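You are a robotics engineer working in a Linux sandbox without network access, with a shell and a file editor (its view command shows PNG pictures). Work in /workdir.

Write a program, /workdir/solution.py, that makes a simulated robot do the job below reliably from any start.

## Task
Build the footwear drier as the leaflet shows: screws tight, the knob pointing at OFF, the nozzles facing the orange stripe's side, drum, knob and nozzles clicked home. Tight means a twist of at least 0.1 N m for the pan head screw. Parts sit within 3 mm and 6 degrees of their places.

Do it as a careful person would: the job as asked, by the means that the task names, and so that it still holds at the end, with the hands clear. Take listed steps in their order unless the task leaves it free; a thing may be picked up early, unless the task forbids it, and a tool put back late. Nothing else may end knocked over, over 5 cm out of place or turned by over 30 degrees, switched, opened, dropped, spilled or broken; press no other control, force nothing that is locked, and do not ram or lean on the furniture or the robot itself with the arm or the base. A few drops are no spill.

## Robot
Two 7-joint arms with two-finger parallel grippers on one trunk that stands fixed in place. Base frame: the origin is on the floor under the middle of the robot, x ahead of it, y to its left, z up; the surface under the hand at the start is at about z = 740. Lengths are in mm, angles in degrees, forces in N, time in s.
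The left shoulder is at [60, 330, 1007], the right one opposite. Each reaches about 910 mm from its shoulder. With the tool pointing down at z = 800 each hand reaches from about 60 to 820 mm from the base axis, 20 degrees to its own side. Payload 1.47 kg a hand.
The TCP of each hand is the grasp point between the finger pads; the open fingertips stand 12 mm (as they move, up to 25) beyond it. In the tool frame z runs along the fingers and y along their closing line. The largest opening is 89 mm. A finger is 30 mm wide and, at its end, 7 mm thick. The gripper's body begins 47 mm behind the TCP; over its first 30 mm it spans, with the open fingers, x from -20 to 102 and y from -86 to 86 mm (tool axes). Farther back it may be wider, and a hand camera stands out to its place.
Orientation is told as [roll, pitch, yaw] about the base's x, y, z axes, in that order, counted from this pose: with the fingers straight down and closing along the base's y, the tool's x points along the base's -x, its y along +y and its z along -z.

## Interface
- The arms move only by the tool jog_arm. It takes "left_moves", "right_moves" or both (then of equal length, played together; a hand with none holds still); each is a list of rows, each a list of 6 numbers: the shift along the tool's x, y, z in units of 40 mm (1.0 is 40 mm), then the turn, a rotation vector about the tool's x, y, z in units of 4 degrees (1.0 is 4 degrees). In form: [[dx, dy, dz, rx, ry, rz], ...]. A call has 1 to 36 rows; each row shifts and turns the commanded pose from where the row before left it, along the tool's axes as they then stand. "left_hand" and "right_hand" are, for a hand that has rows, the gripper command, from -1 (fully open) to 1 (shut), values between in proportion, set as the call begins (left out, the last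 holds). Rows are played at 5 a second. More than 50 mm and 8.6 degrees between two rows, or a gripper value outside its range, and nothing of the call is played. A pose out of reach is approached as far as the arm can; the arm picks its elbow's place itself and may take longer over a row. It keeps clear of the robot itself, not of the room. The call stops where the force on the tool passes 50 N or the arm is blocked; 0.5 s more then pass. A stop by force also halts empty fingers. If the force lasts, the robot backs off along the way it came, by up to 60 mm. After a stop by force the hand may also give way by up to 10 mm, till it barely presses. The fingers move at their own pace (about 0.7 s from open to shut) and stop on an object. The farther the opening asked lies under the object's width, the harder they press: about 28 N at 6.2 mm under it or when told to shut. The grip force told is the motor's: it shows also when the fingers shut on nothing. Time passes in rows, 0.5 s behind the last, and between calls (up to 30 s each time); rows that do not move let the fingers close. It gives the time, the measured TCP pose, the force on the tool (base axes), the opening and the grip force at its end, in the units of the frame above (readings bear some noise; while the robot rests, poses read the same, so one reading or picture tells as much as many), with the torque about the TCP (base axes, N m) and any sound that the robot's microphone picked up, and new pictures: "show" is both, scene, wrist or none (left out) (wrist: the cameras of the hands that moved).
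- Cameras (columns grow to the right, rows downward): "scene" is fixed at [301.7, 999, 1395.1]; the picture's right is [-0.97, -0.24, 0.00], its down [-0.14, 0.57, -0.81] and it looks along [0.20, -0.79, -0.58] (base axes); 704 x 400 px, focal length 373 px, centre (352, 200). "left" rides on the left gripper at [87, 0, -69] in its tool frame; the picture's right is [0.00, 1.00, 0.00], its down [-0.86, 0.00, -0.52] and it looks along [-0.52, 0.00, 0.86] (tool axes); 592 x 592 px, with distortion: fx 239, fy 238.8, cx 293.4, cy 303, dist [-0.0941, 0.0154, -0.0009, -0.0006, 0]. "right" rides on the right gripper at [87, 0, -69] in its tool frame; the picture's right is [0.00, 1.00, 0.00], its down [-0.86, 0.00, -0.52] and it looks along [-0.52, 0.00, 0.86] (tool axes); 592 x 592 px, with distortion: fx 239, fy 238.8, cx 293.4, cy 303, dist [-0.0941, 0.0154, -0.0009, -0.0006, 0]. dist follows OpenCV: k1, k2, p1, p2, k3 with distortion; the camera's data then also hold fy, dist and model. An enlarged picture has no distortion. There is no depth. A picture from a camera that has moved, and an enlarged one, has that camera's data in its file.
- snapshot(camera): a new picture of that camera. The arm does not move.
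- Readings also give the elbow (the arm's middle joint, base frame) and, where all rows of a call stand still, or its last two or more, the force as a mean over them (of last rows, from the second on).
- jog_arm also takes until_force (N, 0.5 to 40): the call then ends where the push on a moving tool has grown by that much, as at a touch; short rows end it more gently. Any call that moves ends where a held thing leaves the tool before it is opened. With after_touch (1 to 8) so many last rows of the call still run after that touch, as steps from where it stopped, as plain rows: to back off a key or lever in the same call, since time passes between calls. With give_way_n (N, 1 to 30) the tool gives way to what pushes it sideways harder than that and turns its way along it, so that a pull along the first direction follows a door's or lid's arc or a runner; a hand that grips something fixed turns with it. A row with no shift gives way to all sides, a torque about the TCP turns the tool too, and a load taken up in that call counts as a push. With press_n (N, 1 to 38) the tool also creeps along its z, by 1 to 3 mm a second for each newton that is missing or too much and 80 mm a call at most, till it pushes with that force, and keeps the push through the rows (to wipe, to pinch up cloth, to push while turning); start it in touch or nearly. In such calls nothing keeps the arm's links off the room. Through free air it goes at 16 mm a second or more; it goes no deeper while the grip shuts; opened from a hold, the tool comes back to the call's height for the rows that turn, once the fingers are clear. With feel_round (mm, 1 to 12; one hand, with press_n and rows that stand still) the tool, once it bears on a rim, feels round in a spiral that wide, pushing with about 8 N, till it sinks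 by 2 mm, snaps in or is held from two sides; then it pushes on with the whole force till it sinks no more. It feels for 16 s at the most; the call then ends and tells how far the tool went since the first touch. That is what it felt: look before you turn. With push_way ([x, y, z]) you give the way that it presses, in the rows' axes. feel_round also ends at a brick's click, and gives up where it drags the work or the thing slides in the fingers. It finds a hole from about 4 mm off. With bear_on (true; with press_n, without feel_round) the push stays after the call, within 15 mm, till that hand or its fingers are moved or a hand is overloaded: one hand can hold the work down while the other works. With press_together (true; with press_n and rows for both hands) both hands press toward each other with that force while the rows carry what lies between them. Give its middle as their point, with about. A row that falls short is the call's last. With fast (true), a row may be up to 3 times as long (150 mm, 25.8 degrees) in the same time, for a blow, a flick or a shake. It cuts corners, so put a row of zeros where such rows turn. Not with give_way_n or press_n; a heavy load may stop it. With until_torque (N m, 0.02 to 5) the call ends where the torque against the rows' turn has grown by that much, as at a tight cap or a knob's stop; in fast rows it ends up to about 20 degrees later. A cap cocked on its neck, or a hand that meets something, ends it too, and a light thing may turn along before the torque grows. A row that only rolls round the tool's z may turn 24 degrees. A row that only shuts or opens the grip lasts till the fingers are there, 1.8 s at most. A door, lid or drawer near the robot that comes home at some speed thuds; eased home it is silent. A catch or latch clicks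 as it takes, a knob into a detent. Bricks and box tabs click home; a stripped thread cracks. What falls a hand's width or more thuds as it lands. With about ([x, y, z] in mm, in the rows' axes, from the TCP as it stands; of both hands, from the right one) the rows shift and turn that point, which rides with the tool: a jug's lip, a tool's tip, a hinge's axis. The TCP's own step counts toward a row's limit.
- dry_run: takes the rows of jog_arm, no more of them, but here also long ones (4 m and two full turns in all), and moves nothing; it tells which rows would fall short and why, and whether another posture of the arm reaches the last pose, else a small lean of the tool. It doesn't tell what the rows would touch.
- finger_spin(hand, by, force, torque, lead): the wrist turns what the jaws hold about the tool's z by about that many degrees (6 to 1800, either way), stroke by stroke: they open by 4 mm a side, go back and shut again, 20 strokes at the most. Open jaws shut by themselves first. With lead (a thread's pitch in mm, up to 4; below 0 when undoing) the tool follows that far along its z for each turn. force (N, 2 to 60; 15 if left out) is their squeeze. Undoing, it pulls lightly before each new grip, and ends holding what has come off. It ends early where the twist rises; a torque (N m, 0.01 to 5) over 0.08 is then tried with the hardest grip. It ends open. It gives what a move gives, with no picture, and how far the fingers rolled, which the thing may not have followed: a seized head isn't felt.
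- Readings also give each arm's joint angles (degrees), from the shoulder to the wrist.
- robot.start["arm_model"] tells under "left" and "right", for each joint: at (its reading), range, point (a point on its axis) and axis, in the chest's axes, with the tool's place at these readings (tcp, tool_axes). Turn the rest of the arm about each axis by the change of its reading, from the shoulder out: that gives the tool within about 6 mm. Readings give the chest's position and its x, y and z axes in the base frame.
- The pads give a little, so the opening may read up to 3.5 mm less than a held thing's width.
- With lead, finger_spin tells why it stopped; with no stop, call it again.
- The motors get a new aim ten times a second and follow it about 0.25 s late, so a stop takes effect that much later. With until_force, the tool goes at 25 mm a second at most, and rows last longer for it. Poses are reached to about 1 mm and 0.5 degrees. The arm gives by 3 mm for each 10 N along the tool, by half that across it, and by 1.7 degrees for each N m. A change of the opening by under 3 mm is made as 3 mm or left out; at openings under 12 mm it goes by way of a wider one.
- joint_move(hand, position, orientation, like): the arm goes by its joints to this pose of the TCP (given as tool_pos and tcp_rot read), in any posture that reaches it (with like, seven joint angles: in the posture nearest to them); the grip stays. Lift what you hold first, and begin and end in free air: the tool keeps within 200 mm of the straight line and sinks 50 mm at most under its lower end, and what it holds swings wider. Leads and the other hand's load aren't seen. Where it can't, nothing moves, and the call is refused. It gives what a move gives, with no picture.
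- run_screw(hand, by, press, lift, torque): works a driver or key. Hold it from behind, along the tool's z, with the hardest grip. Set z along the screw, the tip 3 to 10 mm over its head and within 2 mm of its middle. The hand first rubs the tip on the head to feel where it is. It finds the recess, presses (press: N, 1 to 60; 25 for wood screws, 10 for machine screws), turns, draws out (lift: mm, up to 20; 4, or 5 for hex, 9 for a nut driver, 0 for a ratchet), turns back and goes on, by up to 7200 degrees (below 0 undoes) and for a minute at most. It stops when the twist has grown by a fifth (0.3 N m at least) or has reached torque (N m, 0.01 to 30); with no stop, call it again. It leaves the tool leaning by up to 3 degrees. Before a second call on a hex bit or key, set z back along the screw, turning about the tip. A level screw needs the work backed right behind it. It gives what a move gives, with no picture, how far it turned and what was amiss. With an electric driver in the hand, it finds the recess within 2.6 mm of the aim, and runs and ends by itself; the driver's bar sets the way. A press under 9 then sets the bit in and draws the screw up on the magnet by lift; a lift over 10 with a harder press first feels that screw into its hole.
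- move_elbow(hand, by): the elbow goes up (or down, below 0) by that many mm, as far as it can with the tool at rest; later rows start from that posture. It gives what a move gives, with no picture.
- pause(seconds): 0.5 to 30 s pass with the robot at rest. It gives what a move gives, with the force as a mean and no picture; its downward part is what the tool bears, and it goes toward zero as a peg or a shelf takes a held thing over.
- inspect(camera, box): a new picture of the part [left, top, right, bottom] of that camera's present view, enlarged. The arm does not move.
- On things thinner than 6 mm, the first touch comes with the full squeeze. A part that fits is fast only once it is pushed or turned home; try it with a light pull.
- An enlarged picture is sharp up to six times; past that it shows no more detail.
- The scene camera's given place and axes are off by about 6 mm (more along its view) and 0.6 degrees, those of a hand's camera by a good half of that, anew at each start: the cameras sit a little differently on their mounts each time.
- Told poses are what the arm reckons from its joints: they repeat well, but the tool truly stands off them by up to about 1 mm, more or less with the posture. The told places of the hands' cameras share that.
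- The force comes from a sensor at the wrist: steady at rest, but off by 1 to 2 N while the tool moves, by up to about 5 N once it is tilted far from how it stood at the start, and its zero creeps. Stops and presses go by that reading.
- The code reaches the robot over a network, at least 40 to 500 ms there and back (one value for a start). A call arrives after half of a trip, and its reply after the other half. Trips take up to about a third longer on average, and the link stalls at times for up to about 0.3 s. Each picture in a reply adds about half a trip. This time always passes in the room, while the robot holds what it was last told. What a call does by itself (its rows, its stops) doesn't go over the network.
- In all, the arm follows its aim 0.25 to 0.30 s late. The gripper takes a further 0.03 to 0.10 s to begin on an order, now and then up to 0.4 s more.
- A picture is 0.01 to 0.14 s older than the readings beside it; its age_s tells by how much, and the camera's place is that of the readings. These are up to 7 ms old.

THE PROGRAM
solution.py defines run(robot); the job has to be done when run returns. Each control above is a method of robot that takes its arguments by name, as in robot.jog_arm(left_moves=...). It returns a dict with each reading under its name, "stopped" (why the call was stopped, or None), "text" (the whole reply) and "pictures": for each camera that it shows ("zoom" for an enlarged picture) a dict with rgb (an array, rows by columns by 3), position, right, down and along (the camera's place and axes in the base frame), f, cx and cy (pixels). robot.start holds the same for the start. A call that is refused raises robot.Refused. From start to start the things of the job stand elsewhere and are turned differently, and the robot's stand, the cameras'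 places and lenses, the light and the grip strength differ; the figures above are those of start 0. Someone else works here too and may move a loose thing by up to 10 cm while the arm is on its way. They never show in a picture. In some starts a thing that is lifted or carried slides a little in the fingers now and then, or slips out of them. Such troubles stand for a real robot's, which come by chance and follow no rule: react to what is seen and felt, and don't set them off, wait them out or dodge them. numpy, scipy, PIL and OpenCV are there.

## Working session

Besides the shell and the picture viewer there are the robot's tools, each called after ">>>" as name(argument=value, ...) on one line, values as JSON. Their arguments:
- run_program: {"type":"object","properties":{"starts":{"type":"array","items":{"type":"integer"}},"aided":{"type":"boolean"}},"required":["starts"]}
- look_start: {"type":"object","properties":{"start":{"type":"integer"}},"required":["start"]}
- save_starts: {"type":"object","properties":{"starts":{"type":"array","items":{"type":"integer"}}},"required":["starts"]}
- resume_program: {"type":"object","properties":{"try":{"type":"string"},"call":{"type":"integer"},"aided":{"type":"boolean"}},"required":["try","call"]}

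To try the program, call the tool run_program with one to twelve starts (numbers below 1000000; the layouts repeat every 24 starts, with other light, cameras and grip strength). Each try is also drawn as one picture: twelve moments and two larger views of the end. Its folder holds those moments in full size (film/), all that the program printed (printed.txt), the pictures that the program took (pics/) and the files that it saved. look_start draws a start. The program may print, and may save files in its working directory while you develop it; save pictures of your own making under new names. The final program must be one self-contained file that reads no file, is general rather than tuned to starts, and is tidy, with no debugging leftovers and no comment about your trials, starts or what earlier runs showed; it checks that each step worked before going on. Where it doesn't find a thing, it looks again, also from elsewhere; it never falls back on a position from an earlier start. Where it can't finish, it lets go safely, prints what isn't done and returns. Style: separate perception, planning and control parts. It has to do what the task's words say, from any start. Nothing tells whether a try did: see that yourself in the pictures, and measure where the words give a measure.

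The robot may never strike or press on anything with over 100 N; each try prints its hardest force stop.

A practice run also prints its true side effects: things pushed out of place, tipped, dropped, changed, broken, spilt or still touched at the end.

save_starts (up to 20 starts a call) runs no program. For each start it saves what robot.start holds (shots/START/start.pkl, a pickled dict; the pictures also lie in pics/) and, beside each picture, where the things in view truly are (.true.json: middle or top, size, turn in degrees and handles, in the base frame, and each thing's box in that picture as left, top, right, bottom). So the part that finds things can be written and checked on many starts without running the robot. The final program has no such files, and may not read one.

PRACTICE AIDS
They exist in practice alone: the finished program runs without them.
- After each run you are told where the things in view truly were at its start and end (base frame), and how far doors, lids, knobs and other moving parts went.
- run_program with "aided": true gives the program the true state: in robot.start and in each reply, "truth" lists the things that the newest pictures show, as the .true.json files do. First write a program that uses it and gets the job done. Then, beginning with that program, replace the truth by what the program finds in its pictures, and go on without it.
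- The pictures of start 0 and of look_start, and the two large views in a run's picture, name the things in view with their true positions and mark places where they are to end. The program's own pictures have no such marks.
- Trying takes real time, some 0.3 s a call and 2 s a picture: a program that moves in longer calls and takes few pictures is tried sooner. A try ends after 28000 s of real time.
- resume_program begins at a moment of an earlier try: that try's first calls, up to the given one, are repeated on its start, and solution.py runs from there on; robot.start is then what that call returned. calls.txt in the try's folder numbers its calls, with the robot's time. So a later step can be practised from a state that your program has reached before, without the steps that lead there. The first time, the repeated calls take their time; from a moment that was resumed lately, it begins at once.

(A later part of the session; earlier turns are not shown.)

```bash
cd /workdir; cat dev/src/50_planning.py
```

```text
# ======================================================================================================
# PLANNING
# ======================================================================================================

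HAND_DOWN = np.diag([-1.0, 1.0, -1.0])          # the tool's axes where roll, pitch and yaw read zero
HOVER = 70                                      # from this far above a grip the hand takes its last look


def pointing_down(place, yaw=180, lean=0):
    """A tool pose. At yaw 180 the camera is on the far side; a lean raises the camera's side."""
    return shift(*place) @ turn(Z, yaw) @ turn(Y, lean) @ frame(HAND_DOWN)


def excess(value, easy, limit):
    """A cost that is zero up to the easy value, rises to one at the limit, and is infinite beyond it."""
    share = np.maximum((value - easy) / (limit - easy), 0)
    return np.where(share > 1, np.inf, share ** 2)


def dots(a, b):
    return (a * b).sum(-1, keepdims=True)


def likeness(tools, poses, reach):
    """For each pose of the tool, how many of the other poses are much like it."""
    return sum(norm((tools - pose)[:, :3] / (0.6, 0.6, 0.6, reach), axis=(1, 2)) < 1 for pose in poses)


class Posture:
    """How an arm stands, with its elbow up, when its tool is at each of the given poses."""

    UPPER_ARM, FOREARM, KINK, WRIST, HAND = 298, 351, np.radians(12.7), 76, 247

    def __init__(self, shoulder, tools):
        along = tools[:, :3, 2]
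        flange = tools[:, :3, 3] - self.HAND * along - shoulder
        forearm = unit(flange * (1, 1, 0))
        for _ in range(4):
            outward = unit(forearm - dots(forearm, along) * along)
            wrist = flange - self.WRIST * outward
            stretch = norm(wrist, axis=1, keepdims=True)
            way = wrist / stretch
            up = unit(Z - way[:, 2:] * way)
            ahead = (self.UPPER_ARM ** 2 - self.FOREARM ** 2 + stretch ** 2) / (2 * stretch)
            height = np.sqrt(np.maximum(self.UPPER_ARM ** 2 - ahead ** 2, 0))
            dip = np.arctan2(height, stretch - ahead) + self.KINK
            forearm = np.cos(dip) * way - np.sin(dip) * up
        under = -np.sin(dip) * way - np.cos(dip) * up
        self.wrist, self.elbow = shoulder + wrist, shoulder + ahead * way + height * up
        self.flange, self.hinge = shoulder + flange, np.cross(along, outward)
        self.stretch = stretch[:, 0]
        self.crossing = norm(np.array([self.wrist, self.flange]) - shoulder * (1, -1, 1), axis=2).min(0)     # to the other shoulder
        self.bend = np.degrees(np.arccos(np.clip(dots(forearm, along), -1, 1)))[:, 0]
        self.roll = np.degrees(np.arctan2(np.abs(dots(np.cross(forearm, under), along)), dots(under, along)))[:, 0]
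        self.twist = np.degrees(np.arctan2(dots(outward, tools[:, :3, 1]), dots(outward, tools[:, :3, 0])))[:, 0]

    def strain(self, lenient=0):
        """The cost of each posture, leaving out the twist of the last joint."""
        return (2 * excess(self.stretch, 570, 647) + 3 * excess(self.stretch, 632, 644 + 2 * lenient)
                + excess(-self.stretch, -300, -240 + 30 * lenient) + excess(-self.crossing, -300, -215 + 20 * lenient)
                + excess(-self.bend, -35, -12 + 6 * lenient) + excess(self.bend, 115, 140 + 10 * lenient)
                + excess(self.roll, 80, 115 + 15 * lenient))

    def cost(self):
        return self.strain() + excess(np.abs(self.twist), 100, 150) + np.abs(self.twist) / 600

    def links(self):
        """Points along and across the forearm and the wrist."""
        points = [self.wrist + share * (self.elbow - self.wrist) + side * self.hinge
                  for share, side in ((0, 0), (0, 50), (0, -50), (0.15, 0), (0.25, 45), (0.25, -45), (0.3, 0), (0.45, 0))]
        return np.stack([*points, self.flange], axis=1)


@functools.cache
def hand_cloud(opening, shut_to=None):
    """Points on the hand, the corners first, and for each the margin (see Relief) that it must keep."""
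    solids = hand_shape(opening).solids
    parts = [(solid, 5, 1) for solid in solids[:4]] + [(solid, 8, 2) for solid in solids[4:8]] + [(solids[8], 16, 3)]
    parts += [(Solid(corners), 18, 3) for corners in (box((30, 107), (-15, 15), (-150, -62)),
                                                      box((-55, -30), (-17, 17), (-118, -80)),
                                                      lathe((50, -160), (50, -210), sides=8))]
    if shut_to is not None:
        parts += [(solid, 8, 1) for solid in hand_shape(shut_to).solids[:2]]
    clouds = [(solid.corners, margin) for solid, _, margin in parts]
    clouds += [(solid.skin(spacing), margin) for solid, spacing, margin in parts]
    return (np.vstack([points for points, _ in clouds]).astype(np.float32),
            np.concatenate([np.full(len(points), margin) for points, margin in clouds]))


def lowering_cost(relief, tools, cloud):
    """The cost of lowering the hand straight down to each pose: infinite if it would touch something."""
    (points, margins), tools = cloud, tools.astype(np.float32)
    cost = np.full(len(tools), np.inf)
    likely = np.flatnonzero(relief.room(carry_all(tools, points[:80]), margins[:80])[0] > 0)
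    for part in np.array_split(likely, 1 + len(likely) // 200):
        least, more, most = relief.room(carry_all(tools[part], points), margins, margins + 1, margins + 2)
        cost[part] = np.where(least > 0, 0.8 * (more < 0) + 0.3 * (most < 0), np.inf)
    return cost


def free_ground(relief, world):
    """Points on the table, and how far each lies from all things and from the table's edge."""
    points = box(*(corner + Relief.CELL * np.arange(0, size, 2) for corner, size in zip(Relief.CORNER, Relief.SIZE)), (TABLE,))
    bare = relief.maps[2, ::2, ::2] < TABLE + 4
    bare &= world.open_ground(points).reshape(bare.shape)
    return points, 2 * Relief.CELL * cv2.distanceTransform(bare.astype(np.uint8), cv2.DIST_L2, 5).ravel() + 4


def curve(shoulder, start, end, long_way, bulge):
    """Poses from start to end that turn about the vertical. A bulge draws them toward an easy, upright posture."""
    change = end[:3, :3] @ start[:3, :3].T
    yaw = np.degrees(np.arctan2(change[1, 0] - change[0, 1], change[0, 0] + change[1, 1]))
    tilt = Rotation.from_matrix(turn(Z, -yaw)[:3, :3] @ change).as_rotvec()
    yaw -= np.copysign(360, yaw) * long_way
    count = max(gap(start, end)[0] / 22, (abs(yaw) + np.degrees(norm(tilt))) / 5, 20 * bulge, 1)
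    share = np.linspace(0, 1, int(np.ceil(count)) + 1)[:, None]
    axes = (Rotation.from_rotvec(share * np.radians(yaw) * Z) * Rotation.from_rotvec(share * tilt)).as_matrix() @ start[:3, :3]
    places = start[:3, 3] + share * (end - start)[:3, 3]
    pull, outward = bulge * np.sin(np.pi * share), (places - shoulder) * (1, 1, 0)
    poses = np.tile(np.eye(4), (len(share), 1, 1))
    poses[:, :3, :3] = Rotation.from_rotvec(pull * np.cross(axes[:, :, 2], -Z)).as_matrix() @ axes
    poses[:, :3, 3] = places + pull * (450 * unit(outward) - outward)
    return poses


def route(shoulder, relief, start, end, points, twist=None):
    """Poses that take the points (of hand and load) from straight above start to straight above end, or None."""
    margins = (Relief.WIDE, Relief.SAGGING), (Relief.WIDE, Relief.FOREARM), (Relief.NARROW, Relief.FOREARM)
    for (hand_margin, arm_margin), bulge in itertools.product(margins, (0, 0.4, 0.8)):
        for long_way in (False, True):
            poses = curve(shoulder, start, end, long_way, bulge)
            lifts = np.maximum(-relief.room(carry_all(poses, points), hand_margin)[0],
                               -relief.room(Posture(shoulder, poses).links(), arm_margin)[0]).clip(0)
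            steps = np.abs(np.subtract.outer(np.arange(len(poses)), np.arange(len(poses))))
            poses[:, 2, 3] += (lifts - 25 * np.maximum(steps - 1, 0)).max(1)
            posture = Posture(shoulder, poses)
            twists = np.unwrap(posture.twist, period=360)
            twists += 0 if twist is None else 360 * np.round((twist - twists[0]) / 360)
            strain = np.isinf(posture.strain(lenient=1)) | (np.abs(twists) > max(163, abs(twists[0]) + 1))
            if not strain[2:].any() and not strain[-1] and posture.stretch.max() < 647:
                return poses
    return None


def load_points(kind, grip):
    """Points on a held part, in the tool's frame."""
    return carry(inv(grip), kind.shape.skin[:400])


class Grips:
    """Ways to hold a thing: tool poses in its own frame, with their widths and costs."""

    PADS = [(0, 22, 0), (0, 13, 0.1), (0, 6.5, 0.4), (0, 4, 0.8), (9, 6, 0.9), (-9, 6, 0.9), (11.5, 2.7, 1.6),
            (-11.5, 2.7, 1.6)]                  # where a pad touches: off its middle, back from its tip; and the cost

    def __init__(self, poses, widths, costs):
        self.poses, self.widths, self.costs = np.array(poses), np.array(widths), np.array(costs)

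    @classmethod
    @functools.cache
    def of(cls, kind):
        """All the grips at its pinches with which the open hand keeps clear of the thing itself."""
        skin, grips = kind.shape.skin[:max(100, len(kind.shape.skin) // 8)], []
        for point, line, width, cost in kind.pinches:
            down = unit(np.cross(line, np.cross(-Z if abs(line[2]) < 0.99 else X, line)))
            pinch = frame(np.c_[np.cross(line, down), line, down], point)
            for (side, back, pad_cost), angle in itertools.product(cls.PADS, np.arange(0, 360, 11.25)):
                grip = pinch @ turn(Y, angle) @ shift(-side, 0, back - fingertip(width))
                points = carry(inv(grip), skin)
                near = points[points[:, 2] < fingertip(width) + 5]
                if (hand_shape(pick_opening(width)).distance(near) > np.where(near[:, 2] < -30, 5, 0.5)).all():
                    grips += [(grip @ turn(Z, flip), width, cost + pad_cost) for flip in (0, 180)]
        return cls(*zip(*grips))


def pick_opening(width):
    return round(min(width + np.clip(0.4 * width, 8, 14), 88))


def release_opening(width):
    return round(max(width + 8, 14))


Move = collections.namedtuple("Move", "cost arm thing start grip width goal final", defaults=[False])
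Move.__doc__ = "An arm takes a thing by a grip from its pose at the start to a goal, which is final if it is its seat."


class Planner:
    """Chooses how to move one thing. It shuns the tool poses at which something has gone wrong."""

    RELAY = 1.5                                 # the cost of setting a thing down on the way

    def __init__(self, world, thing, arms, shunned=(), grips=None, ignored=()):
        self.world, self.thing, self.arms, self.shunned = world, thing, arms, shunned
        self.kind, self.around = thing.kind, Relief(world.besides(thing, *ignored))
        if thing.base in arms:
            self.grips = Grips([inv(thing.local)], [thing.base.opening], [0])
            self.starts, self.picks = thing.pose[None], {thing.base: np.zeros((1, 1))}
        else:
            sunk = -self.around.room(thing.corners()[None], 0)[0][0]
            self.grips = grips or Grips.of(self.kind)
            self.starts = shift(z=sunk if 0 < sunk < 1.5 else 0) @ thing.pose @ self.kind.spins
            self.picks = {arm: self.rate(arm, self.starts, HOVER, picking=True) + self.grips.costs for arm in arms}

    def rate(self, arm, poses, rise, picking=False, wanted=True):
        """The cost of each wanted grip at each pose of the thing, if the hand comes down by rise."""
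        grips, relief, ups = self.grips, self.around, poses[:, 2, :3]
        slant, sink = ups @ grips.poses[:, :3, 1].T, -ups @ grips.poses[:, :3, 2].T
        steepest = 0.2 if self.kind.is_at_rest(poses[0]) else 0.4
        which, grip = np.nonzero((np.abs(slant) < steepest) & (sink > 0.42) & wanted)
        tools = poses[which] @ grips.poses[grip]
        low = Posture(arm.shoulder, tools)
        cost = np.maximum(low.cost(), Posture(arm.shoulder, moved(tools, rise * Z)).cost())
        cost += 3.5 * (1 - sink[which, grip]) + 20 * slant[which, grip] ** 2 + 3 * np.maximum(-tools[:, 2, 0], 0)
        cost[relief.room(low.links(), Relief.FOREARM)[0] < 0] = np.inf
        cost += 1.5 * likeness(tools, self.shunned, 60)
        for width in np.unique(grips.widths):
            some = np.flatnonzero((grips.widths[grip] == width) & np.isfinite(cost))
            opening = pick_opening(width) if picking else release_opening(width)
            cost[some] += lowering_cost(relief, tools[some], hand_cloud(opening, round(width)))
        costs = np.full(slant.shape, np.inf)
        costs[which, grip] = cost
        return costs

    def can_pick(self, arm):
        """Which of the grips the arm can take where the thing is now."""
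        return np.isfinite(self.picks[arm]).any(0)

    def can_pick_any(self, arm):
        return self.can_pick(arm).any()

    def _move(self, arm, goals, places, rise):
        """The cheapest move to one of the goals for which there is a route."""
        picks, grips = self.picks[arm], self.grips
        totals = picks.min(0) + places.min(0)
        for index in np.argsort(totals)[:4]:
            if np.isfinite(totals[index]):
                start, goal = self.starts[picks[:, index].argmin()], goals[places[:, index].argmin()]
                grip, width = grips.poses[index], grips.widths[index]
                points = np.vstack([hand_cloud(round(width))[0][::3], load_points(self.kind, grip)])
                if route(arm.shoulder, self.around, start @ grip, shift(z=rise) @ goal @ grip, points) is not None:
                    return Move(totals[index], arm, self.thing, start, grip, width, goal)
        return None

    def _spots(self, arms, keep_out=()):
        """Free places on the table that these arms reach, and their costs; the best come first."""
        relief = Relief([*self.world.besides(self.thing), *keep_out]) if keep_out else self.around
        points, room = free_ground(relief, self.world)
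        span = norm(self.kind.shape.corners - self.kind.heart, axis=1).max()
        room = room - (span / 2 if self.kind in PIPES else span)
        distances = np.array([norm((points - arm.shoulder)[:, :2], axis=1) for arm in arms])
        cost = (2.5 * excess(-room, -110, -8) + norm(points - self.thing.heart, axis=1) / 1500
                + excess(-self.world.inset(points), -110, -40) + (excess(distances, 620, 780) + excess(-distances, -420, -300)).sum(0))
        while np.isfinite(cost.min()):
            spot = points[cost.argmin()]
            yield spot, cost.min()
            cost[norm(points - spot, axis=1) < 80] = np.inf

    def _stands(self, arm, spot, wanted, picking=False):
        """The poses in which the thing can stand at a spot, and for each of them the cost of each wanted grip."""
        stands = shift(*spot) @ np.vstack(self.kind.stands)
        costs = self.rate(arm, (stands[:, None] @ self.kind.spins).reshape(-1, 4, 4), HOVER, picking, wanted)
        return stands, costs.reshape(len(stands), len(self.kind.spins), -1)

    def _set_down(self, arm, spot, sequels):
        """The move that stands the thing at a spot so that it and its sequel (a cost for each stand) are cheapest."""
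        stands, places = self._stands(arm, spot, self.can_pick(arm))
        totals = (places.min(1) + self.picks[arm].min(0)).min(1) + sequels
        for index in np.argsort(totals)[:3]:
            move = np.isfinite(totals[index]) and self._move(arm, stands[index] @ self.kind.spins, places[index], HOVER)
            if move:
                return move._replace(cost=totals[index])
        return None

    def _sequels(self, arm, spot, seats):
        """For each stand at a spot, the cost of going on to the seat: at once, or after standing the thing upright."""
        ends = seats + self.grips.costs
        upright = np.vstack(self.kind.stands)[:, 2, 2] > 0.99
        righting = np.full(len(ends), np.inf)
        if upright.any() and not upright.all():
            righting = self._stands(arm, spot, True)[1][upright].min((0, 1)) + self.grips.costs + 2 * self.RELAY
        picks = self._stands(arm, spot, np.isfinite(np.minimum(ends, righting)), picking=True)[1].min(1)
        return self.RELAY + np.minimum((picks + ends).min(1), np.where(upright, np.inf, (picks + righting).min(1)))

    def aside(self, keep_out=()):
        """A move to any free place, upright if that can be."""
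        tilts = 1 - np.vstack(self.kind.stands)[:, 2, 2]
        return cheapest(self._set_down(arm, spot, cost + 2 * tilts) for arm in filter(self.can_pick_any, self.picks)
                        for spot, cost in itertools.islice(self._spots([arm], keep_out), 4))

    def anyhow(self):
        """A move that lowers the held thing onto a free place, turned just as it is."""
        arm, thing = self.thing.base, self.thing
        lowest = min(thing.corners()[:, 2].min(), carry(arm.pose, hand_cloud(round(arm.opening))[0])[:, 2].min())
        for spot, cost in self._spots([arm]):
            goal = shift(*(spot - (*thing.heart[:2], lowest))) @ thing.pose
            return Move(cost, arm, thing, thing.pose, inv(thing.local), arm.opening, goal)
        return None

    def direct(self, home, rise):
        """The move that takes the thing home with one grip."""
        homes = home @ self.kind.spins
        best = cheapest(self._move(arm, homes, self.rate(arm, homes, rise, wanted=self.can_pick(arm)), rise)
                        for arm in self.picks)
        return best and best._replace(final=True)

    def toward(self, home, rise):
        """The move that takes the thing home, or the first of the moves that do so by way of the table."""
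        best = self.direct(home, rise)
        if best and best.cost < 4.5:
            return best
        seats = {arm: self.rate(arm, home @ self.kind.spins, rise) for arm in self.arms}
        pairs = [(first, second, self._spots({first, second})) for first in filter(self.can_pick_any, self.picks)
                 for second in self.arms if np.isfinite(seats[second]).any()]
        for tried in range(20):
            for first, second, spots in pairs:
                for spot, cost in itertools.islice(spots, 1):
                    sequels = cost + self._sequels(second, spot, seats[second].min(0))
                    if np.isfinite(sequels).any():
                        best = cheapest([best, self._set_down(first, spot, sequels)])
            if best and tried >= 3:
                break
        return best


def cheapest(moves):
    return min(filter(None, moves), key=lambda move: move.cost, default=None)


def plan_clearing(world, thing, arms, shunned, home, rise):
    """A move that takes away one of the loose things which keep this one from being brought home."""
    near = sorted((other for other in world.loose() if other is not thing),
                  key=lambda other: min(norm((other.heart - place)[:2]) for place in (thing.heart, home[:3, 3]))
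                  - other.heart[2])
    for count in range(1, min(len(near), 8) + 1):
        wanted = Planner(world, thing, arms, shunned, ignored=near[:count]).toward(home, rise)
        if wanted:
            hands = [Body(hand_shape(88), pose @ wanted.grip) for pose in (wanted.start, wanted.goal)]
            moves = (Planner(world, other, arms, shunned).aside(hands) for other in reversed(near[:count]))
            return next(filter(None, moves), None)
    return None


Stroke = collections.namedtuple("Stroke", "cost arm thing start end on_top")
Stroke.__doc__ = "An arm's shut fingertips go from the start to the end: on top of a thing, or else behind it."


@functools.cache
def on_fingertips():
    """Poses of the shut hand, upright and leaning, in which the lowest spot of its fingertips is at the origin."""
    leans = [np.eye(4), *(turn(bearing(way), lean) for way in range(0, 360, 45) for lean in (18, 32))]
    poses = np.array([lean @ pointing_down((0, 0, 0), yaw) for lean in leans for yaw in range(0, 360, 45)])
    ends = carry_all(poses, box((-14, 14), (-5, 5), (fingertip(0),)))
    return moved(poses, -np.array([end[end[:, 2] < end[:, 2].min() + 1].mean(0) for end in ends]))


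def plan_stroke(world, thing, arms, shunned):
    """A stroke that brings a thing, which no grip fits, to more open ground: a push from behind, or a drag from above."""
    around, everything = Relief(world.besides(thing)), Relief(world.besides())
    skin, (points, margins) = thing.skin()[:300], hand_cloud(0)
    steps = np.arange(0, thing.shape.radius + 20, 4)
    tips, backs = shifted(on_fingertips(), np.outer(steps, -X)), np.repeat(steps, len(on_fingertips()))
    strokes, lengths = [], np.arange(10, 61, 10)
    for angle in range(0, 360, 20):
        way = bearing(angle)
        slid = skin + lengths[:, None, None] * way
        free = np.cumprod((around.room(slid, 0)[0] > -3) & (world.inset(slid).min(1) > 30)) > 0
        if not free.any():
            continue
        crowded = np.mean(around.room(slid[free][:, :, None], Relief.WIDE)[0] < -20, axis=1) - lengths[free] / 200
        tools = shift(*thing.heart) @ turn(Z, angle) @ tips
        lifts = 1 - everything.room(carry_all(tools, points), margins)[0]
        tools, depth = moved(tools, lifts[:, None] * Z), skin[:, 2].max() - thing.heart[2] - lifts
        ends = moved(tools, np.outer(lengths[free][crowded.argmin()] + 10 * (backs > 0), way))
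        costs = np.where(backs == 0, 3 + excess(-depth, 3, 6), excess(-depth, -12, -3) + backs / 100)
        costs += 3 * crowded.min() + 4 * (1 + tools[:, 2, 2]) + likeness(tools, shunned, 30)
        for share in (0.3, 0.6, 1):
            some = np.isfinite(costs)
            costs[some] += lowering_cost(around, moved(tools + share * (ends - tools), 2 * Z)[some], hand_cloud(0))
        for arm in arms:
            posture = Posture(arm.shoulder, tools)
            total = np.where(around.room(posture.links(), Relief.FOREARM)[0] > 0, costs + posture.cost(), np.inf)
            if np.isfinite(total.min()):
                best = total.argmin()
                strokes.append(Stroke(total[best], arm, thing, tools[best], ends[best], backs[best] == 0))
    return cheapest(strokes)


def case_place(world, shoulder):
    """Where the case should stand so that an upright tool reaches all of it, and the things that are in the way."""
    case = world.one(CASE)
    steps = box(np.arange(-300, 61, 15), np.arange(-210, 301, 15), np.arange(-90, 91, 15))
    shares = np.linspace(0, 1, 7)
    turns = {yaw: np.array([about(case.pose[:3, 3], turn(Z, yaw * share)) @ case.pose for share in shares])
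             for yaw in np.unique(steps[:, 2])}
    paths = moved(np.array([turns[yaw] for yaw in steps[:, 2]]), shares[:, None] * (steps * (1, 1, 0))[:, None])
    work = carry_all(paths[:, -1], np.array([(*place, 0) for place in SOCKETS + SCREW_HOLES]))
    reach = norm((work - shoulder)[..., :2], axis=2)
    cost = (1.5 * excess(reach.max(1), 560, 622) + excess(-reach.min(1), -380, -320) + norm(steps[:, :2], axis=1) / 150
            + np.abs(steps[:, 2]) / 25 + 1.5 * steps.any(1)
            + excess(-world.inset(carry_all(paths[:, -1], slab((220, 170, 0)))).min(1), -25, -4))
    paths, cost = paths[np.isfinite(cost)], cost[np.isfinite(cost)]
    in_the_way = {}
    for thing in world.besides(case):
        points = carry(thing.pose, np.vstack([thing.shape.skin[:60], thing.shape.corners[::1 + len(thing.shape.corners) // 40]]))
        if thing.kind is EASEL:
            points = carry(thing.pose, box((0,), np.arange(-212, 213, 10), (0,)))
        local = np.abs(carry_all(inv(paths).reshape(-1, 4, 4).astype(np.float32), points.astype(np.float32))[..., :2])
        room = np.maximum(local[..., 0] - 110, local[..., 1] - 85).min(1).reshape(len(paths), -1)
        if thing in world.loose():
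            in_the_way[thing] = (room.min(1) < np.clip(room[:, 0] - 1, 3, 12)) | (room[:, -1] < np.minimum(room[:, 0] - 1, 25))
            cost += in_the_way[thing] * (5 if thing.kind is PLATE else 1.5)
        else:
            cost[room.min(1) < np.minimum(room[:, 0] - 1, 20)] = np.inf
        if thing.kind is DRIVER:
            cost += 3 * excess(-room[:, -1], -120, -30)
    if not np.isfinite(cost).any():
        return case.pose[None], []
    return paths[cost.argmin()], [thing for thing, hit in in_the_way.items() if hit[cost.argmin()]]


def plan_drag(world, arm, path, shunned):
    """The grip on the case's wall with which to draw it along the path."""
    planner = Planner(world, world.one(CASE), [arm], shunned)
    grips = planner.grips
    pulls = carry(path[0], grips.poses[:, :3, 3]) - path[0][:3, 3]
    lever = np.abs(np.cross(pulls, unit((path[-1] - path[0])[:3, 3]))[:, 2])
    totals = (planner.picks[arm][0] + planner.rate(arm, path[1:], HOVER, picking=True).max(0)
              + lever / 60 + excess(grips.poses[:, 2, 2], -1, -0.9))
    best = totals.argmin()
    if np.isfinite(totals[best]):
        return Move(totals[best], arm, planner.thing, path[0], grips.poses[best], grips.widths[best], path[-1])
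    return None


def plan_press(arms, relief, point):
    """The arm and the upright pose with which shut fingertips press on a point."""
    tools = np.array([pointing_down(point + fingertip(0) * Z, yaw) for yaw in range(0, 360, 15)])
    costs = np.array([Posture(arm.shoulder, moved(tools, 25 * Z)).cost() for arm in arms])
    costs += lowering_cost(relief, moved(tools, 10 * Z), hand_cloud(0))
    arm, tool = np.unravel_index(costs.argmin(), costs.shape)
    return (arms[arm], tools[tool]) if np.isfinite(costs.min()) else (None, None)


def plan_view(world, thing, arms, shunned, earlier):
    """The arm and the pose from which its camera sees a thing well, and otherwise than from the earlier eyes."""
    others, skin = world.besides(thing), carry(thing.pose, thing.shape.skin[:40])
    relief, points = Relief(world.besides() + [thing], world.safe_floor()), hand_cloud(88)[0][::3]
    turns = np.array([pointing_down((0, 0, 0), yaw, lean) for yaw in range(0, 360, 30) for lean in (0, 15, 30, 45)])
    options = []
    for arm, extra in itertools.product(arms, (0, 60, 140)):
        cameras = turns @ arm.mount
        distance = 150 + thing.shape.radius + extra
        eyes = thing.heart - distance * unit(cameras[:, :3, 2] - 0.1 * cameras[:, :3, 1])
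        tools = moved(turns, eyes - cameras[:, :3, 3])
        cost = Posture(arm.shoulder, tools).cost() + extra / 100 + 0.5 * arm.parked + 3 * likeness(tools, shunned, 100)
        cost[relief.room(carry_all(tools, points), Relief.WIDE)[0] < 0] = np.inf
        for eye in earlier:
            cost += 2 * np.exp(-norm(eyes - eye, axis=1) / 60)
        options += [(cost[index], arm, tools[index], eyes[index]) for index in np.flatnonzero(np.isfinite(cost))]
    options = sorted(options, key=lambda option: option[0])[:40]
    hidden = [np.any([body.hides(eye, skin) for body in others], axis=0).mean() for *_, eye in options]
    if not options:
        return None, None
    return options[np.argmin([option[0] + 5 * share for option, share in zip(options, hidden)])][1:3]
```

```bash
cd /workdir; cat dev/src/30_fit.py; cat dev/src/25_kinds.py
```

```text
# ======================================================================================================
# PERCEPTION
# ======================================================================================================

class View:
    """A picture with its camera's pose, and the bodies (the hand) that screen parts of it.

    A whole picture gets a colour label for each pixel; an enlarged one has a subject, the point that it is to show.
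    """

    def __init__(self, picture, pose, screens=(), subject=None):
        self.rgb = np.ascontiguousarray(picture["rgb"], np.uint8)
        self.pose, self.screens, self.subject = pose, list(screens), subject
        self.focal = float(picture["f"]), float(picture.get("fy", picture["f"]))
        self.middle = float(picture["cx"]), float(picture["cy"])
        self.lens = [float(term) for term in picture.get("dist", ())]
        self.size = self.rgb.shape[1::-1]
        self.labels = None

    @property
    def eye(self):
        return self.pose[:3, 3]

    @property
    def scale(self):
        """The pixels to a mm at the subject."""
        return self.focal[0] / norm(self.subject - self.eye)

    def depth(self, points):
        return (points - self.eye) @ self.pose[:3, 2]

    def _image_of(self, points, precision):
        """Columns, rows and depths of points."""
        back = inv(self.pose).astype(precision)
        x, y, depth = back[:3, :3] @ points.reshape(-1, 3).astype(precision, copy=False).T + back[:3, 3:]
        scale = 1 / np.maximum(depth, 1e-3)
        x, y = np.clip(x * scale, -4, 4), np.clip(y * scale, -4, 4)
        if any(self.lens):
            k1, k2, p1, p2, k3 = self.lens
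            r2 = x * x + y * y
            radial = 1 + r2 * (k1 + r2 * (k2 + r2 * k3)) + 2 * p2 * x + 2 * p1 * y
            x, y = x * radial + p2 * r2, y * radial + p1 * r2
        return x * self.focal[0] + self.middle[0], y * self.focal[1] + self.middle[1], depth

    def _within(self, columns, rows, depths, border):
        return ((columns > border) & (columns < self.size[0] - 1 - border) & (depths > 20)
                & (rows > border) & (rows < self.size[1] - 1 - border))

    def project(self, points):
        return np.stack(self._image_of(points, float)[:2], -1).reshape(points.shape[:-1] + (2,))

    def frames(self, points, border=3):
        return self._within(*self._image_of(points, np.float32), border).reshape(points.shape[:-1])

    def _values(self, image, columns, rows, depths):
        inside = self._within(columns, rows, depths, 0)
        index = ((rows + 0.5).astype(np.int32) * self.size[0] + (columns + 0.5).astype(np.int32)) * inside
        values = image.reshape((-1,) + image.shape[2:])[index]
        values[~inside] = 0
        return values

    def sample(self, image, points):
        """The image's values where the points show; zero outside the picture."""
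        return self._values(image, *self._image_of(points, np.float32)).reshape(points.shape[:-1] + image.shape[2:])

    def sample_along(self, field, points, ends):
        """The same for a complex image, each value turned back by twice the angle of the line from its point to its end."""
        start, end = self._image_of(points, np.float32), self._image_of(ends, np.float32)
        across, down = end[0] - start[0], end[1] - start[1]
        values = self._values(field, *start) * (across - 1j * down) ** 2 / (across * across + down * down + 1e-6)
        return values.reshape(points.shape[:-1])

    def sees(self, points, bodies=()):
        """Which points lie in the picture and are hidden neither by the bodies nor by the hands."""
        seen = self.frames(points)
        for body in (*self.screens, *bodies):
            if seen.any():
                seen[seen] = ~body.hides(self.eye, points[seen])
        return seen


class EdgeProbe:
    """The picture's contrast across each visible edge point of a body, within reach (mm) of that point."""

    SAMPLES = 20
    MOST_POINTS = 900

    def __init__(self, body, view, others, reach):
        points, directions = body.shape.outline(carry(inv(body.pose), view.eye))
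        seen = np.flatnonzero(view.frames(carry(body.pose, points)))
        seen = seen[::1 + len(seen) // (2 * self.MOST_POINTS)]
        seen = seen[view.sees(carry(body.pose, points[seen]), [body, *others])]
        world, ways = carry(body.pose, points[seen]), directions[seen] @ body.pose[:3, :3].T
        scale = view.focal[0] / np.maximum(view.depth(world), 1)
        along = view.project(world + 0.1 * ways) - view.project(world)
        usable = norm(along, axis=1) > 0.03 * scale
        self.view, self.points, self.scale = view, points[seen][usable], scale[usable]
        self.pixels, along = view.project(world[usable]), unit(along[usable])
        self.across = along[:, ::-1] * (1, -1)
        self.step = np.maximum(0.7, reach * self.scale / self.SAMPLES)
        self.contrast = self._contrast(along) if len(self.points) else np.zeros((0, 2 * self.SAMPLES + 1))
        c = self.contrast
        self.peaks = np.zeros_like(c)
        self.peaks[:, 1:-1] = ((c[:, 1:-1] > c[:, :-2]) & (c[:, 1:-1] >= c[:, 2:])) * c[:, 1:-1] ** 2 / (
            c[:, 1:-1] ** 2 + 6.0 ** 2)
        ticks = np.arange(-self.SAMPLES, self.SAMPLES + 1.0) + np.zeros_like(c)
        ticks[:, 1:-1] += np.clip((c[:, :-2] - c[:, 2:]) / np.minimum(
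            2 * (c[:, :-2] - 2 * c[:, 1:-1] + c[:, 2:]), -1e-6), -0.5, 0.5)
        self.places = ticks * (self.step / self.scale)[:, None]

    def _contrast(self, along):
        ticks = np.arange(-self.SAMPLES - 1, self.SAMPLES + 2)
        line = self.pixels[:, None] + (self.step[:, None] * ticks)[..., None] * self.across[:, None]
        low, high = np.maximum(line.min((0, 1)) - 5, 0).astype(int), (line.max((0, 1)) + 6).astype(int)
        image = self.view.rgb[low[1]:high[1], low[0]:high[0]].astype(np.float32)
        image = cv2.GaussianBlur(image, (0, 0), max(0.6, 0.5 * np.median(self.step)))
        colours = 0
        for side in (-1.5, 0, 1.5):
            at = (line + side * along[:, None] - low).astype(np.float32)
            colours = colours + cv2.remap(image, at[..., 0], at[..., 1], cv2.INTER_LINEAR,
                                          borderMode=cv2.BORDER_REPLICATE) / 3
        return norm(colours[:, 2:] - colours[:, :-2], axis=2) / np.sqrt(np.maximum(self.step, 1))[:, None]

    def offsets(self, pose):
        """How far (mm) each point has moved across its edge when the body stands at this pose."""
        moved = self.view.project(carry(pose, self.points)) - self.pixels
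        return (moved * self.across).sum(1) / self.scale

    def slopes(self, pose, pivot):
        """The change of the offsets with a twist of the body about the pivot."""
        world = carry(pose, self.points)
        here = self.view.project(world)
        slope = np.stack([((self.view.project(world + 0.1 * axis) - here) * self.across).sum(1)
                          for axis in np.eye(3)], 1) * 10 / self.scale[:, None]
        return np.c_[slope, np.radians(np.cross(world - pivot, slope))]

    def match(self, pose, width):
        """For each point the distance to the likeliest edge, and the trust in that edge."""
        misses = self.places - self.offsets(pose)[:, None]
        width = np.maximum(width, 0.9 / self.scale)[:, None]
        trust = self.peaks * np.exp(-0.5 * (misses / width) ** 2)
        best = np.arange(len(trust)), trust.argmax(1)
        return misses[best], trust[best]

    def scores(self, offsets, width):
        """For rows of offsets: how well the moved points lie on edges, summed over the points."""
        spread = np.maximum(width * self.scale / self.step, 1.0)[:, None]
        near = self.peaks.copy()
        for ticks in range(1, 7):
            fade = np.exp(-0.5 * (ticks / spread) ** 2)
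            near[:, ticks:] = np.maximum(near[:, ticks:], self.peaks[:, :-ticks] * fade)
            near[:, :-ticks] = np.maximum(near[:, :-ticks], self.peaks[:, ticks:] * fade)
        ticks = np.clip(np.rint(offsets * self.scale / self.step) + self.SAMPLES, 0, 2 * self.SAMPLES).astype(int)
        return near[np.arange(len(near)), ticks].sum(1)


GUESSES = np.vstack([np.zeros(6), np.random.default_rng(0).normal(size=(1500, 6))])


def probe_all(body, riders, pose, views, others, reach):
    """Probes of a body at a new pose, and of the riders that go along with it; their points count in its frame."""
    parts, probes = [Body(part.shape, pose @ inv(body.pose) @ part.pose) for part in (body, *riders)], []
    for part, view in itertools.product(parts, views):
        probe = EdgeProbe(part, view, [other for other in (*parts, *others) if other is not part], reach)
        if len(probe.points):
            probe.points = carry(inv(pose) @ part.pose, probe.points)
            probes.append(probe)
    return probes


def fit(body, views, leeway, others=(), axes=np.eye(3), pivot=None, blur=0.3, riders=(), fewest=12):
    """Moves the body so that its edges, and those of its riders, lie on the edges in the pictures.

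    The leeway tells how far it may be off in shift and turn, along the given axes through the pivot; the blur,
    how truly the shape is drawn (mm). Returns the new pose and its support: the share of the edge points that
    the pictures bear out, or zero if too few are in view.
    """
    pivot = body.centre if pivot is None else pivot
    leeway = np.asarray(leeway, float)
    basis = np.kron(np.eye(2), axes) * leeway
    stray = max(*leeway[:3], np.radians(leeway[3:].max()) * body.shape.radius)
    state, pose = np.zeros(6), body.pose
    for reach, widths in ((max(2.5 * stray, 2.0), np.geomspace(max(stray / 3, 0.6), 0.6, 3)), (2.0, (0.5, 0.4, 0.3))):
        probes = probe_all(body, riders, pose, views, others, reach)
        count = sum(len(probe.points) for probe in probes)
        if count < fewest:
            return body.pose, 0.0
        slopes = [probe.slopes(pose, pivot + basis[:3] @ state) @ basis for probe in probes]
        if pose is body.pose:
            scores = sum(probe.scores(GUESSES @ slope.T, widths[0]) for probe, slope in zip(probes, slopes))
            state = GUESSES[np.argmax(scores / count - 0.004 * (GUESSES ** 2).sum(1))].copy()
        slopes = np.vstack(slopes)
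        for width in np.repeat(widths, 3):
            pose = about(pivot, pose_of(basis @ state)) @ body.pose
            misses, trust = np.hstack([probe.match(pose, width) for probe in probes])
            weighted = slopes.T * trust * min(1.0, 25 / count) / blur ** 2
            state += np.linalg.solve(weighted @ slopes + np.eye(6), weighted @ misses - state)
        pose = about(pivot, pose_of(basis @ state)) @ body.pose
    return pose, float(np.hstack([probe.match(pose, body.shape.tolerance)[1] for probe in probes]).mean())


def fit_mount(views, mount, opening):
    """Corrects a camera's place on the hand, and its views, by where they show the wide open fingers."""
    in_hand = [copy.copy(view) for view in views]
    for view in in_hand:
        view.pose, view.screens = mount, []
    fingers = fit(Body(finger_outline(opening), np.eye(4)), in_hand, (4, 4, 4, 0.01, 0.01, 0.01), blur=0.15)[0]
    for view in views:
        view.pose = view.pose @ inv(mount) @ inv(fingers) @ mount
    return inv(fingers) @ mount


def fit_tilt(bodies, views, pivot):
    """The turn of a camera, about a point in its own frame, that makes its views of standing bodies agree."""
    leeway = np.r_[np.tile((6, 6, 1.0, 1e-3, 1e-3, 2), len(bodies)), 0.4, 0.4, 0.4]
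    state, cameras = np.zeros(len(leeway)), [view.pose for view in views]
    poses = [body.pose for body in bodies]
    for reach, widths in ((6.0, (2.5, 1.5, 1.0)), (3.0, (1.0, 0.7, 0.5))):
        probes = [(index, EdgeProbe(Body(body.shape, poses[index]), view, (), reach))
                  for index, body in enumerate(bodies) for view in views]
        slopes = np.vstack([np.c_[np.kron(np.eye(len(bodies))[index], probe.slopes(poses[index], bodies[index].centre)),
                                  -probe.slopes(poses[index], carry(probe.view.pose, pivot))[:, 3:]
                                  @ probe.view.pose[:3, :3]] for index, probe in probes]) * leeway
        for width in np.repeat(widths, 3):
            misses, trust = np.hstack([probe.match(poses[index], width) for index, probe in probes])
            weighted = slopes.T * trust * 200 / max(len(trust), 200) / 0.4 ** 2
            state += np.linalg.solve(weighted @ slopes + np.eye(len(state)), weighted @ misses - state)
            twists = (state * leeway)[:-3].reshape(-1, 6)
            poses = [about(body.centre, pose_of(twist)) @ body.pose for body, twist in zip(bodies, twists)]
            tilt = about(pivot, pose_of(np.r_[0, 0, 0, (state * leeway)[-3:]]))
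            for view, camera in zip(views, cameras):
                view.pose = camera @ tilt
    return tilt


class Kind:
    """What is known of one sort of thing.

    colours   the colour labels that it mostly shows; also, those that it shows here and there
    spins     the turns that leave it as it is
    downs     its directions that point down where it can be set on the table; odd_downs, where else it may rest
    pinches   where fingers can take it: (point between them, their closing line, width, cost)
    decks     the heights of its flat tops, on which other things may lie
    marks     points on or beside it that show other colours, and these colours
    holes     the mouths of its holes in which a screw can stand, and how deep the screw's tip may be in them
    """

    def __init__(self, name, shape, colours, spins=(np.eye(4),), downs=(-Z,), odd_downs=(), pinches=(), decks=(),
                 marks=None, also="", holes=()):
        self.name, self.shape, self.colours, self.also = name, shape, colours.split(), also.split()
        self.spins, self.pinches, self.decks, self.marks, self.holes = np.array(spins), pinches, decks, marks, holes
        self.heart, self.height = shape.skin.mean(0), shape.corners[:, 2].max()
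        self.stands = [self._rests(down) for down in downs]
        self.rests = np.vstack(self.stands + [self._rests(down) for down in odd_downs])

    def _rests(self, down):
        """The poses in which it rests with that direction down and its heart over the origin, at every heading."""
        rest = swing(down, -Z)
        rest = shift(*-carry(rest, self.heart)[:2], -carry(rest, self.shape.corners)[:, 2].min()) @ rest
        alike = sum(np.allclose(spin[:3, :3] @ down, down) for spin in self.spins)
        return np.array([turn(Z, yaw) @ rest for yaw in np.arange(0, 360 / alike - 1, 15)])

    def levelled(self, pose):
        """The pose turned about the heart till it is tilted like the nearest one in which the thing rests on level ground."""
        ups = (self.rests[:, None, 2:3, :3] @ self.spins[:, :3, :3]).reshape(-1, 3) @ pose[:3, :3].T
        return about(carry(pose, self.heart), swing(ups[ups[:, 2].argmax()], Z)) @ pose

    def is_at_rest(self, pose, degrees=8):
        return gap(pose, self.levelled(pose))[1] < degrees

    def turned_like(self, pose, other):
        """Of the poses that look the same as the given one, the one that is turned most like the other."""
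        poses = pose @ self.spins
        pose = poses[np.argmax((poses[:, :3, :3] * other[:3, :3]).sum((1, 2)))]
        return pose @ turn(Z, twist_of(inv(pose) @ other)[5]) if len(self.spins) >= len(ROUND) else pose


def spins_of(count):
    return [turn(Z, 360 * k / count) for k in range(count)]


def across(width, *heights, line=Y, cost=0.0):
    return [((0, 0, height), line, width, cost) for height in heights]


def pipe_kind(name, length, colours):
    spins = [spin @ about((0, 0, length / 2), turn(X, flip)) for flip in (0, 180) for spin in ROUND]
    return Kind(name, pipe_shape(length), colours, spins, odd_downs=[X], also="dark",
                pinches=across(26, length - 20) + across(26, length - 8, length - 45, cost=0.4))


ROUND = spins_of(24)
CASE = Kind("case", case_shape(), "dark grey", decks=[FLOOR], also="pale", pinches=[
    *(((x, y, 48), Y, 4, 0) for x in (-60, 0, 60) for y in (-83, 83)),
    *(((x, y, 48), X, 4, 0) for x in (-108, 108) for y in (-40, 40))])
PLATE = Kind("plate", plate_shape(), "pale grey", decks=[6], also="dark red", holes=[((*at, 6), (10, 13, 16)) for at in SCREW_HOLES],
             pinches=[((0, 45, 11), Y, 38, 0)] + [((x, y, 20), unit((x, y, 0)), 37, 3.0) for x, y in SOCKETS])
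MOTOR = Kind("motor", Shape([peg(18, 0, 21, bevel=1), peg(2, 21, 31)], spacing=1.5), "pale grey dark shade", ROUND, (-Z, X),
             pinches=across(36, 15))
DRUM = Kind("drum", drum_shape(), "yellow", ROUND, (-Z, X, Z), pinches=across(52, 9))
HEATER = Kind("heater", heater_shape(), "red grey dark pale shade", spins_of(2), (-Z, X, Y),
              pinches=across(50, 28) + across(22, 28, line=X, cost=0.3), marks=(box((-7, 7), (-22, 22), (5, 20, 35)), "red"))
FILTER = Kind("filter", Shape([block(70, 8, 0, 41, bevel=1)], spacing=1.5), "green pale grey", spins_of(2), (-Z, Y),
              pinches=across(70, 29, line=X) + across(8, 31, cost=0.3) + [((0, y, 29), X, 70, 0.5) for y in (-2, 2)],
              marks=(box((-33, 0, 33), (0,), (3, 20, 39)), "green"))
TIMER = Kind("timer", Shape([block(40, 40, 0, 33.5, bevel=0.8), peg(3, 33.5, 63)], spacing=1.5), "blue", spins_of(4),
             (-Z, X), pinches=across(40, 23))
POD = Kind("pod", Shape([peg(15, 0, 24, bevel=2)], spacing=1.5), "purple", ROUND, (-Z, X), [Z],
           across(30, 17) + across(30, 7, cost=0.5))
KNOB = Kind("knob", knob_shape(), "dark grey", downs=(-Z, X, -X), odd_downs=(Z, Y, -Y),
            pinches=[((0, 0, 8), bearing(angle), 31.8, 0) for angle in range(0, 180, 15)],
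            marks=(box((0,), (3, 5, 7, 9, 11), (17,)), "pale grey"))
SCREW_DOWN = unit((1, 0, -0.19))                # a screw lies on the rims of its head and of its tip
SCREW = Kind("screw", screw_shape(), "grey dark pale shade", ROUND, [SCREW_DOWN], (-Z, Z), across(11, 18) + [
    ((-0.8, 0, 11), turn(SCREW_DOWN, skew)[:3, 1], width, 3.0)
    for skew, width in ((30, 16), (60, 20), (90, 20), (120, 20), (150, 16))])
PIPES = LONG_PIPE, SHORT_PIPE = pipe_kind("long pipe", 160, "dark"), pipe_kind("short pipe", 100, "pale grey")
NOZZLE = Kind("nozzle", nozzle_shape(), "orange wood", downs=(-Z, bearing(-4.6), bearing(184.6)),
              odd_downs=((0, 0.05, 1), Y, (0, -0.73, -0.68), (0, -0.98, 0.19)),
              pinches=across(33, 16, 26, line=X) + [((0, -10, 21.5), Y, 53, 0.5), ((0, 0, 7), Y, 33, 1.5),
                                                    ((0, -24, 32.7), X, 26.5, 1.5), ((0, 0, 23), Z, 46, 2.0)])
DRIVER = Kind("screwdriver", driver_shape(), "yellow dark", ROUND, [X], [-Z], across(32, 180))
JIG = Kind("jig", jig_shape(), "wood orange", decks=[11.5, 19.7], also="pale red yellow",
           holes=[((*at, 19.7), (8.2,)) for at in JIG_HOLES])
RACK = Kind("rack", Shape([block(250, 60, 0, 10)] + [peg(9, 10, 32, (x, 0), 2) for x in (-96, -32, 32, 96)]),
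            "wood orange", spins_of(2), decks=[10])
EASEL = Kind("leaflet", easel_shape(), "pale grey", also="dark table blue purple red green yellow wood orange", marks=(np.vstack([
    box((-10, -30), np.linspace(-200, 200, 9), (0,)), box((0, 10, 20), (-240, -224, 224, 240), (0,))]), "table shade"))
EASEL.rests = np.array([turn(Z, yaw) @ EASEL.rests[0] for yaw in range(-40, 41, 8)])      # it faces the robot

LEANING = (*PIPES, DRIVER)                      # these have play in their seats
INVENTORY = [EASEL, CASE, PLATE, RACK, JIG, DRIVER, *[LONG_PIPE] * 2, *[SHORT_PIPE] * 2, *[NOZZLE] * 4, *[HEATER] * 2,
             FILTER, TIMER, DRUM, POD, MOTOR, KNOB, *[SCREW] * 2]


class Thing(Body):
    """A thing of the job. One that is built in, or held, rides on its base."""

    def __init__(self, kind):
        self.kind, self.shape = kind, kind.shape
        self.base, self.local, self.found = None, None, False
        self.fast = False                       # whether it has been clicked or screwed home

    @property
    def pose(self):
        return self.local if self.base is None else self.base.pose @ self.local

    @pose.setter
    def pose(self, pose):
        self.local = pose if self.base is None else inv(self.base.pose) @ pose

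    @property
    def heart(self):
        return carry(self.pose, self.kind.heart)

    def ride_on(self, base):
        pose = self.pose
        self.base = base
        self.pose = pose

    def corners(self):
        return carry(self.pose, self.shape.corners)

    def rides_on(self, other):
        return self is other or (isinstance(self.base, Thing) and self.base.rides_on(other))
```

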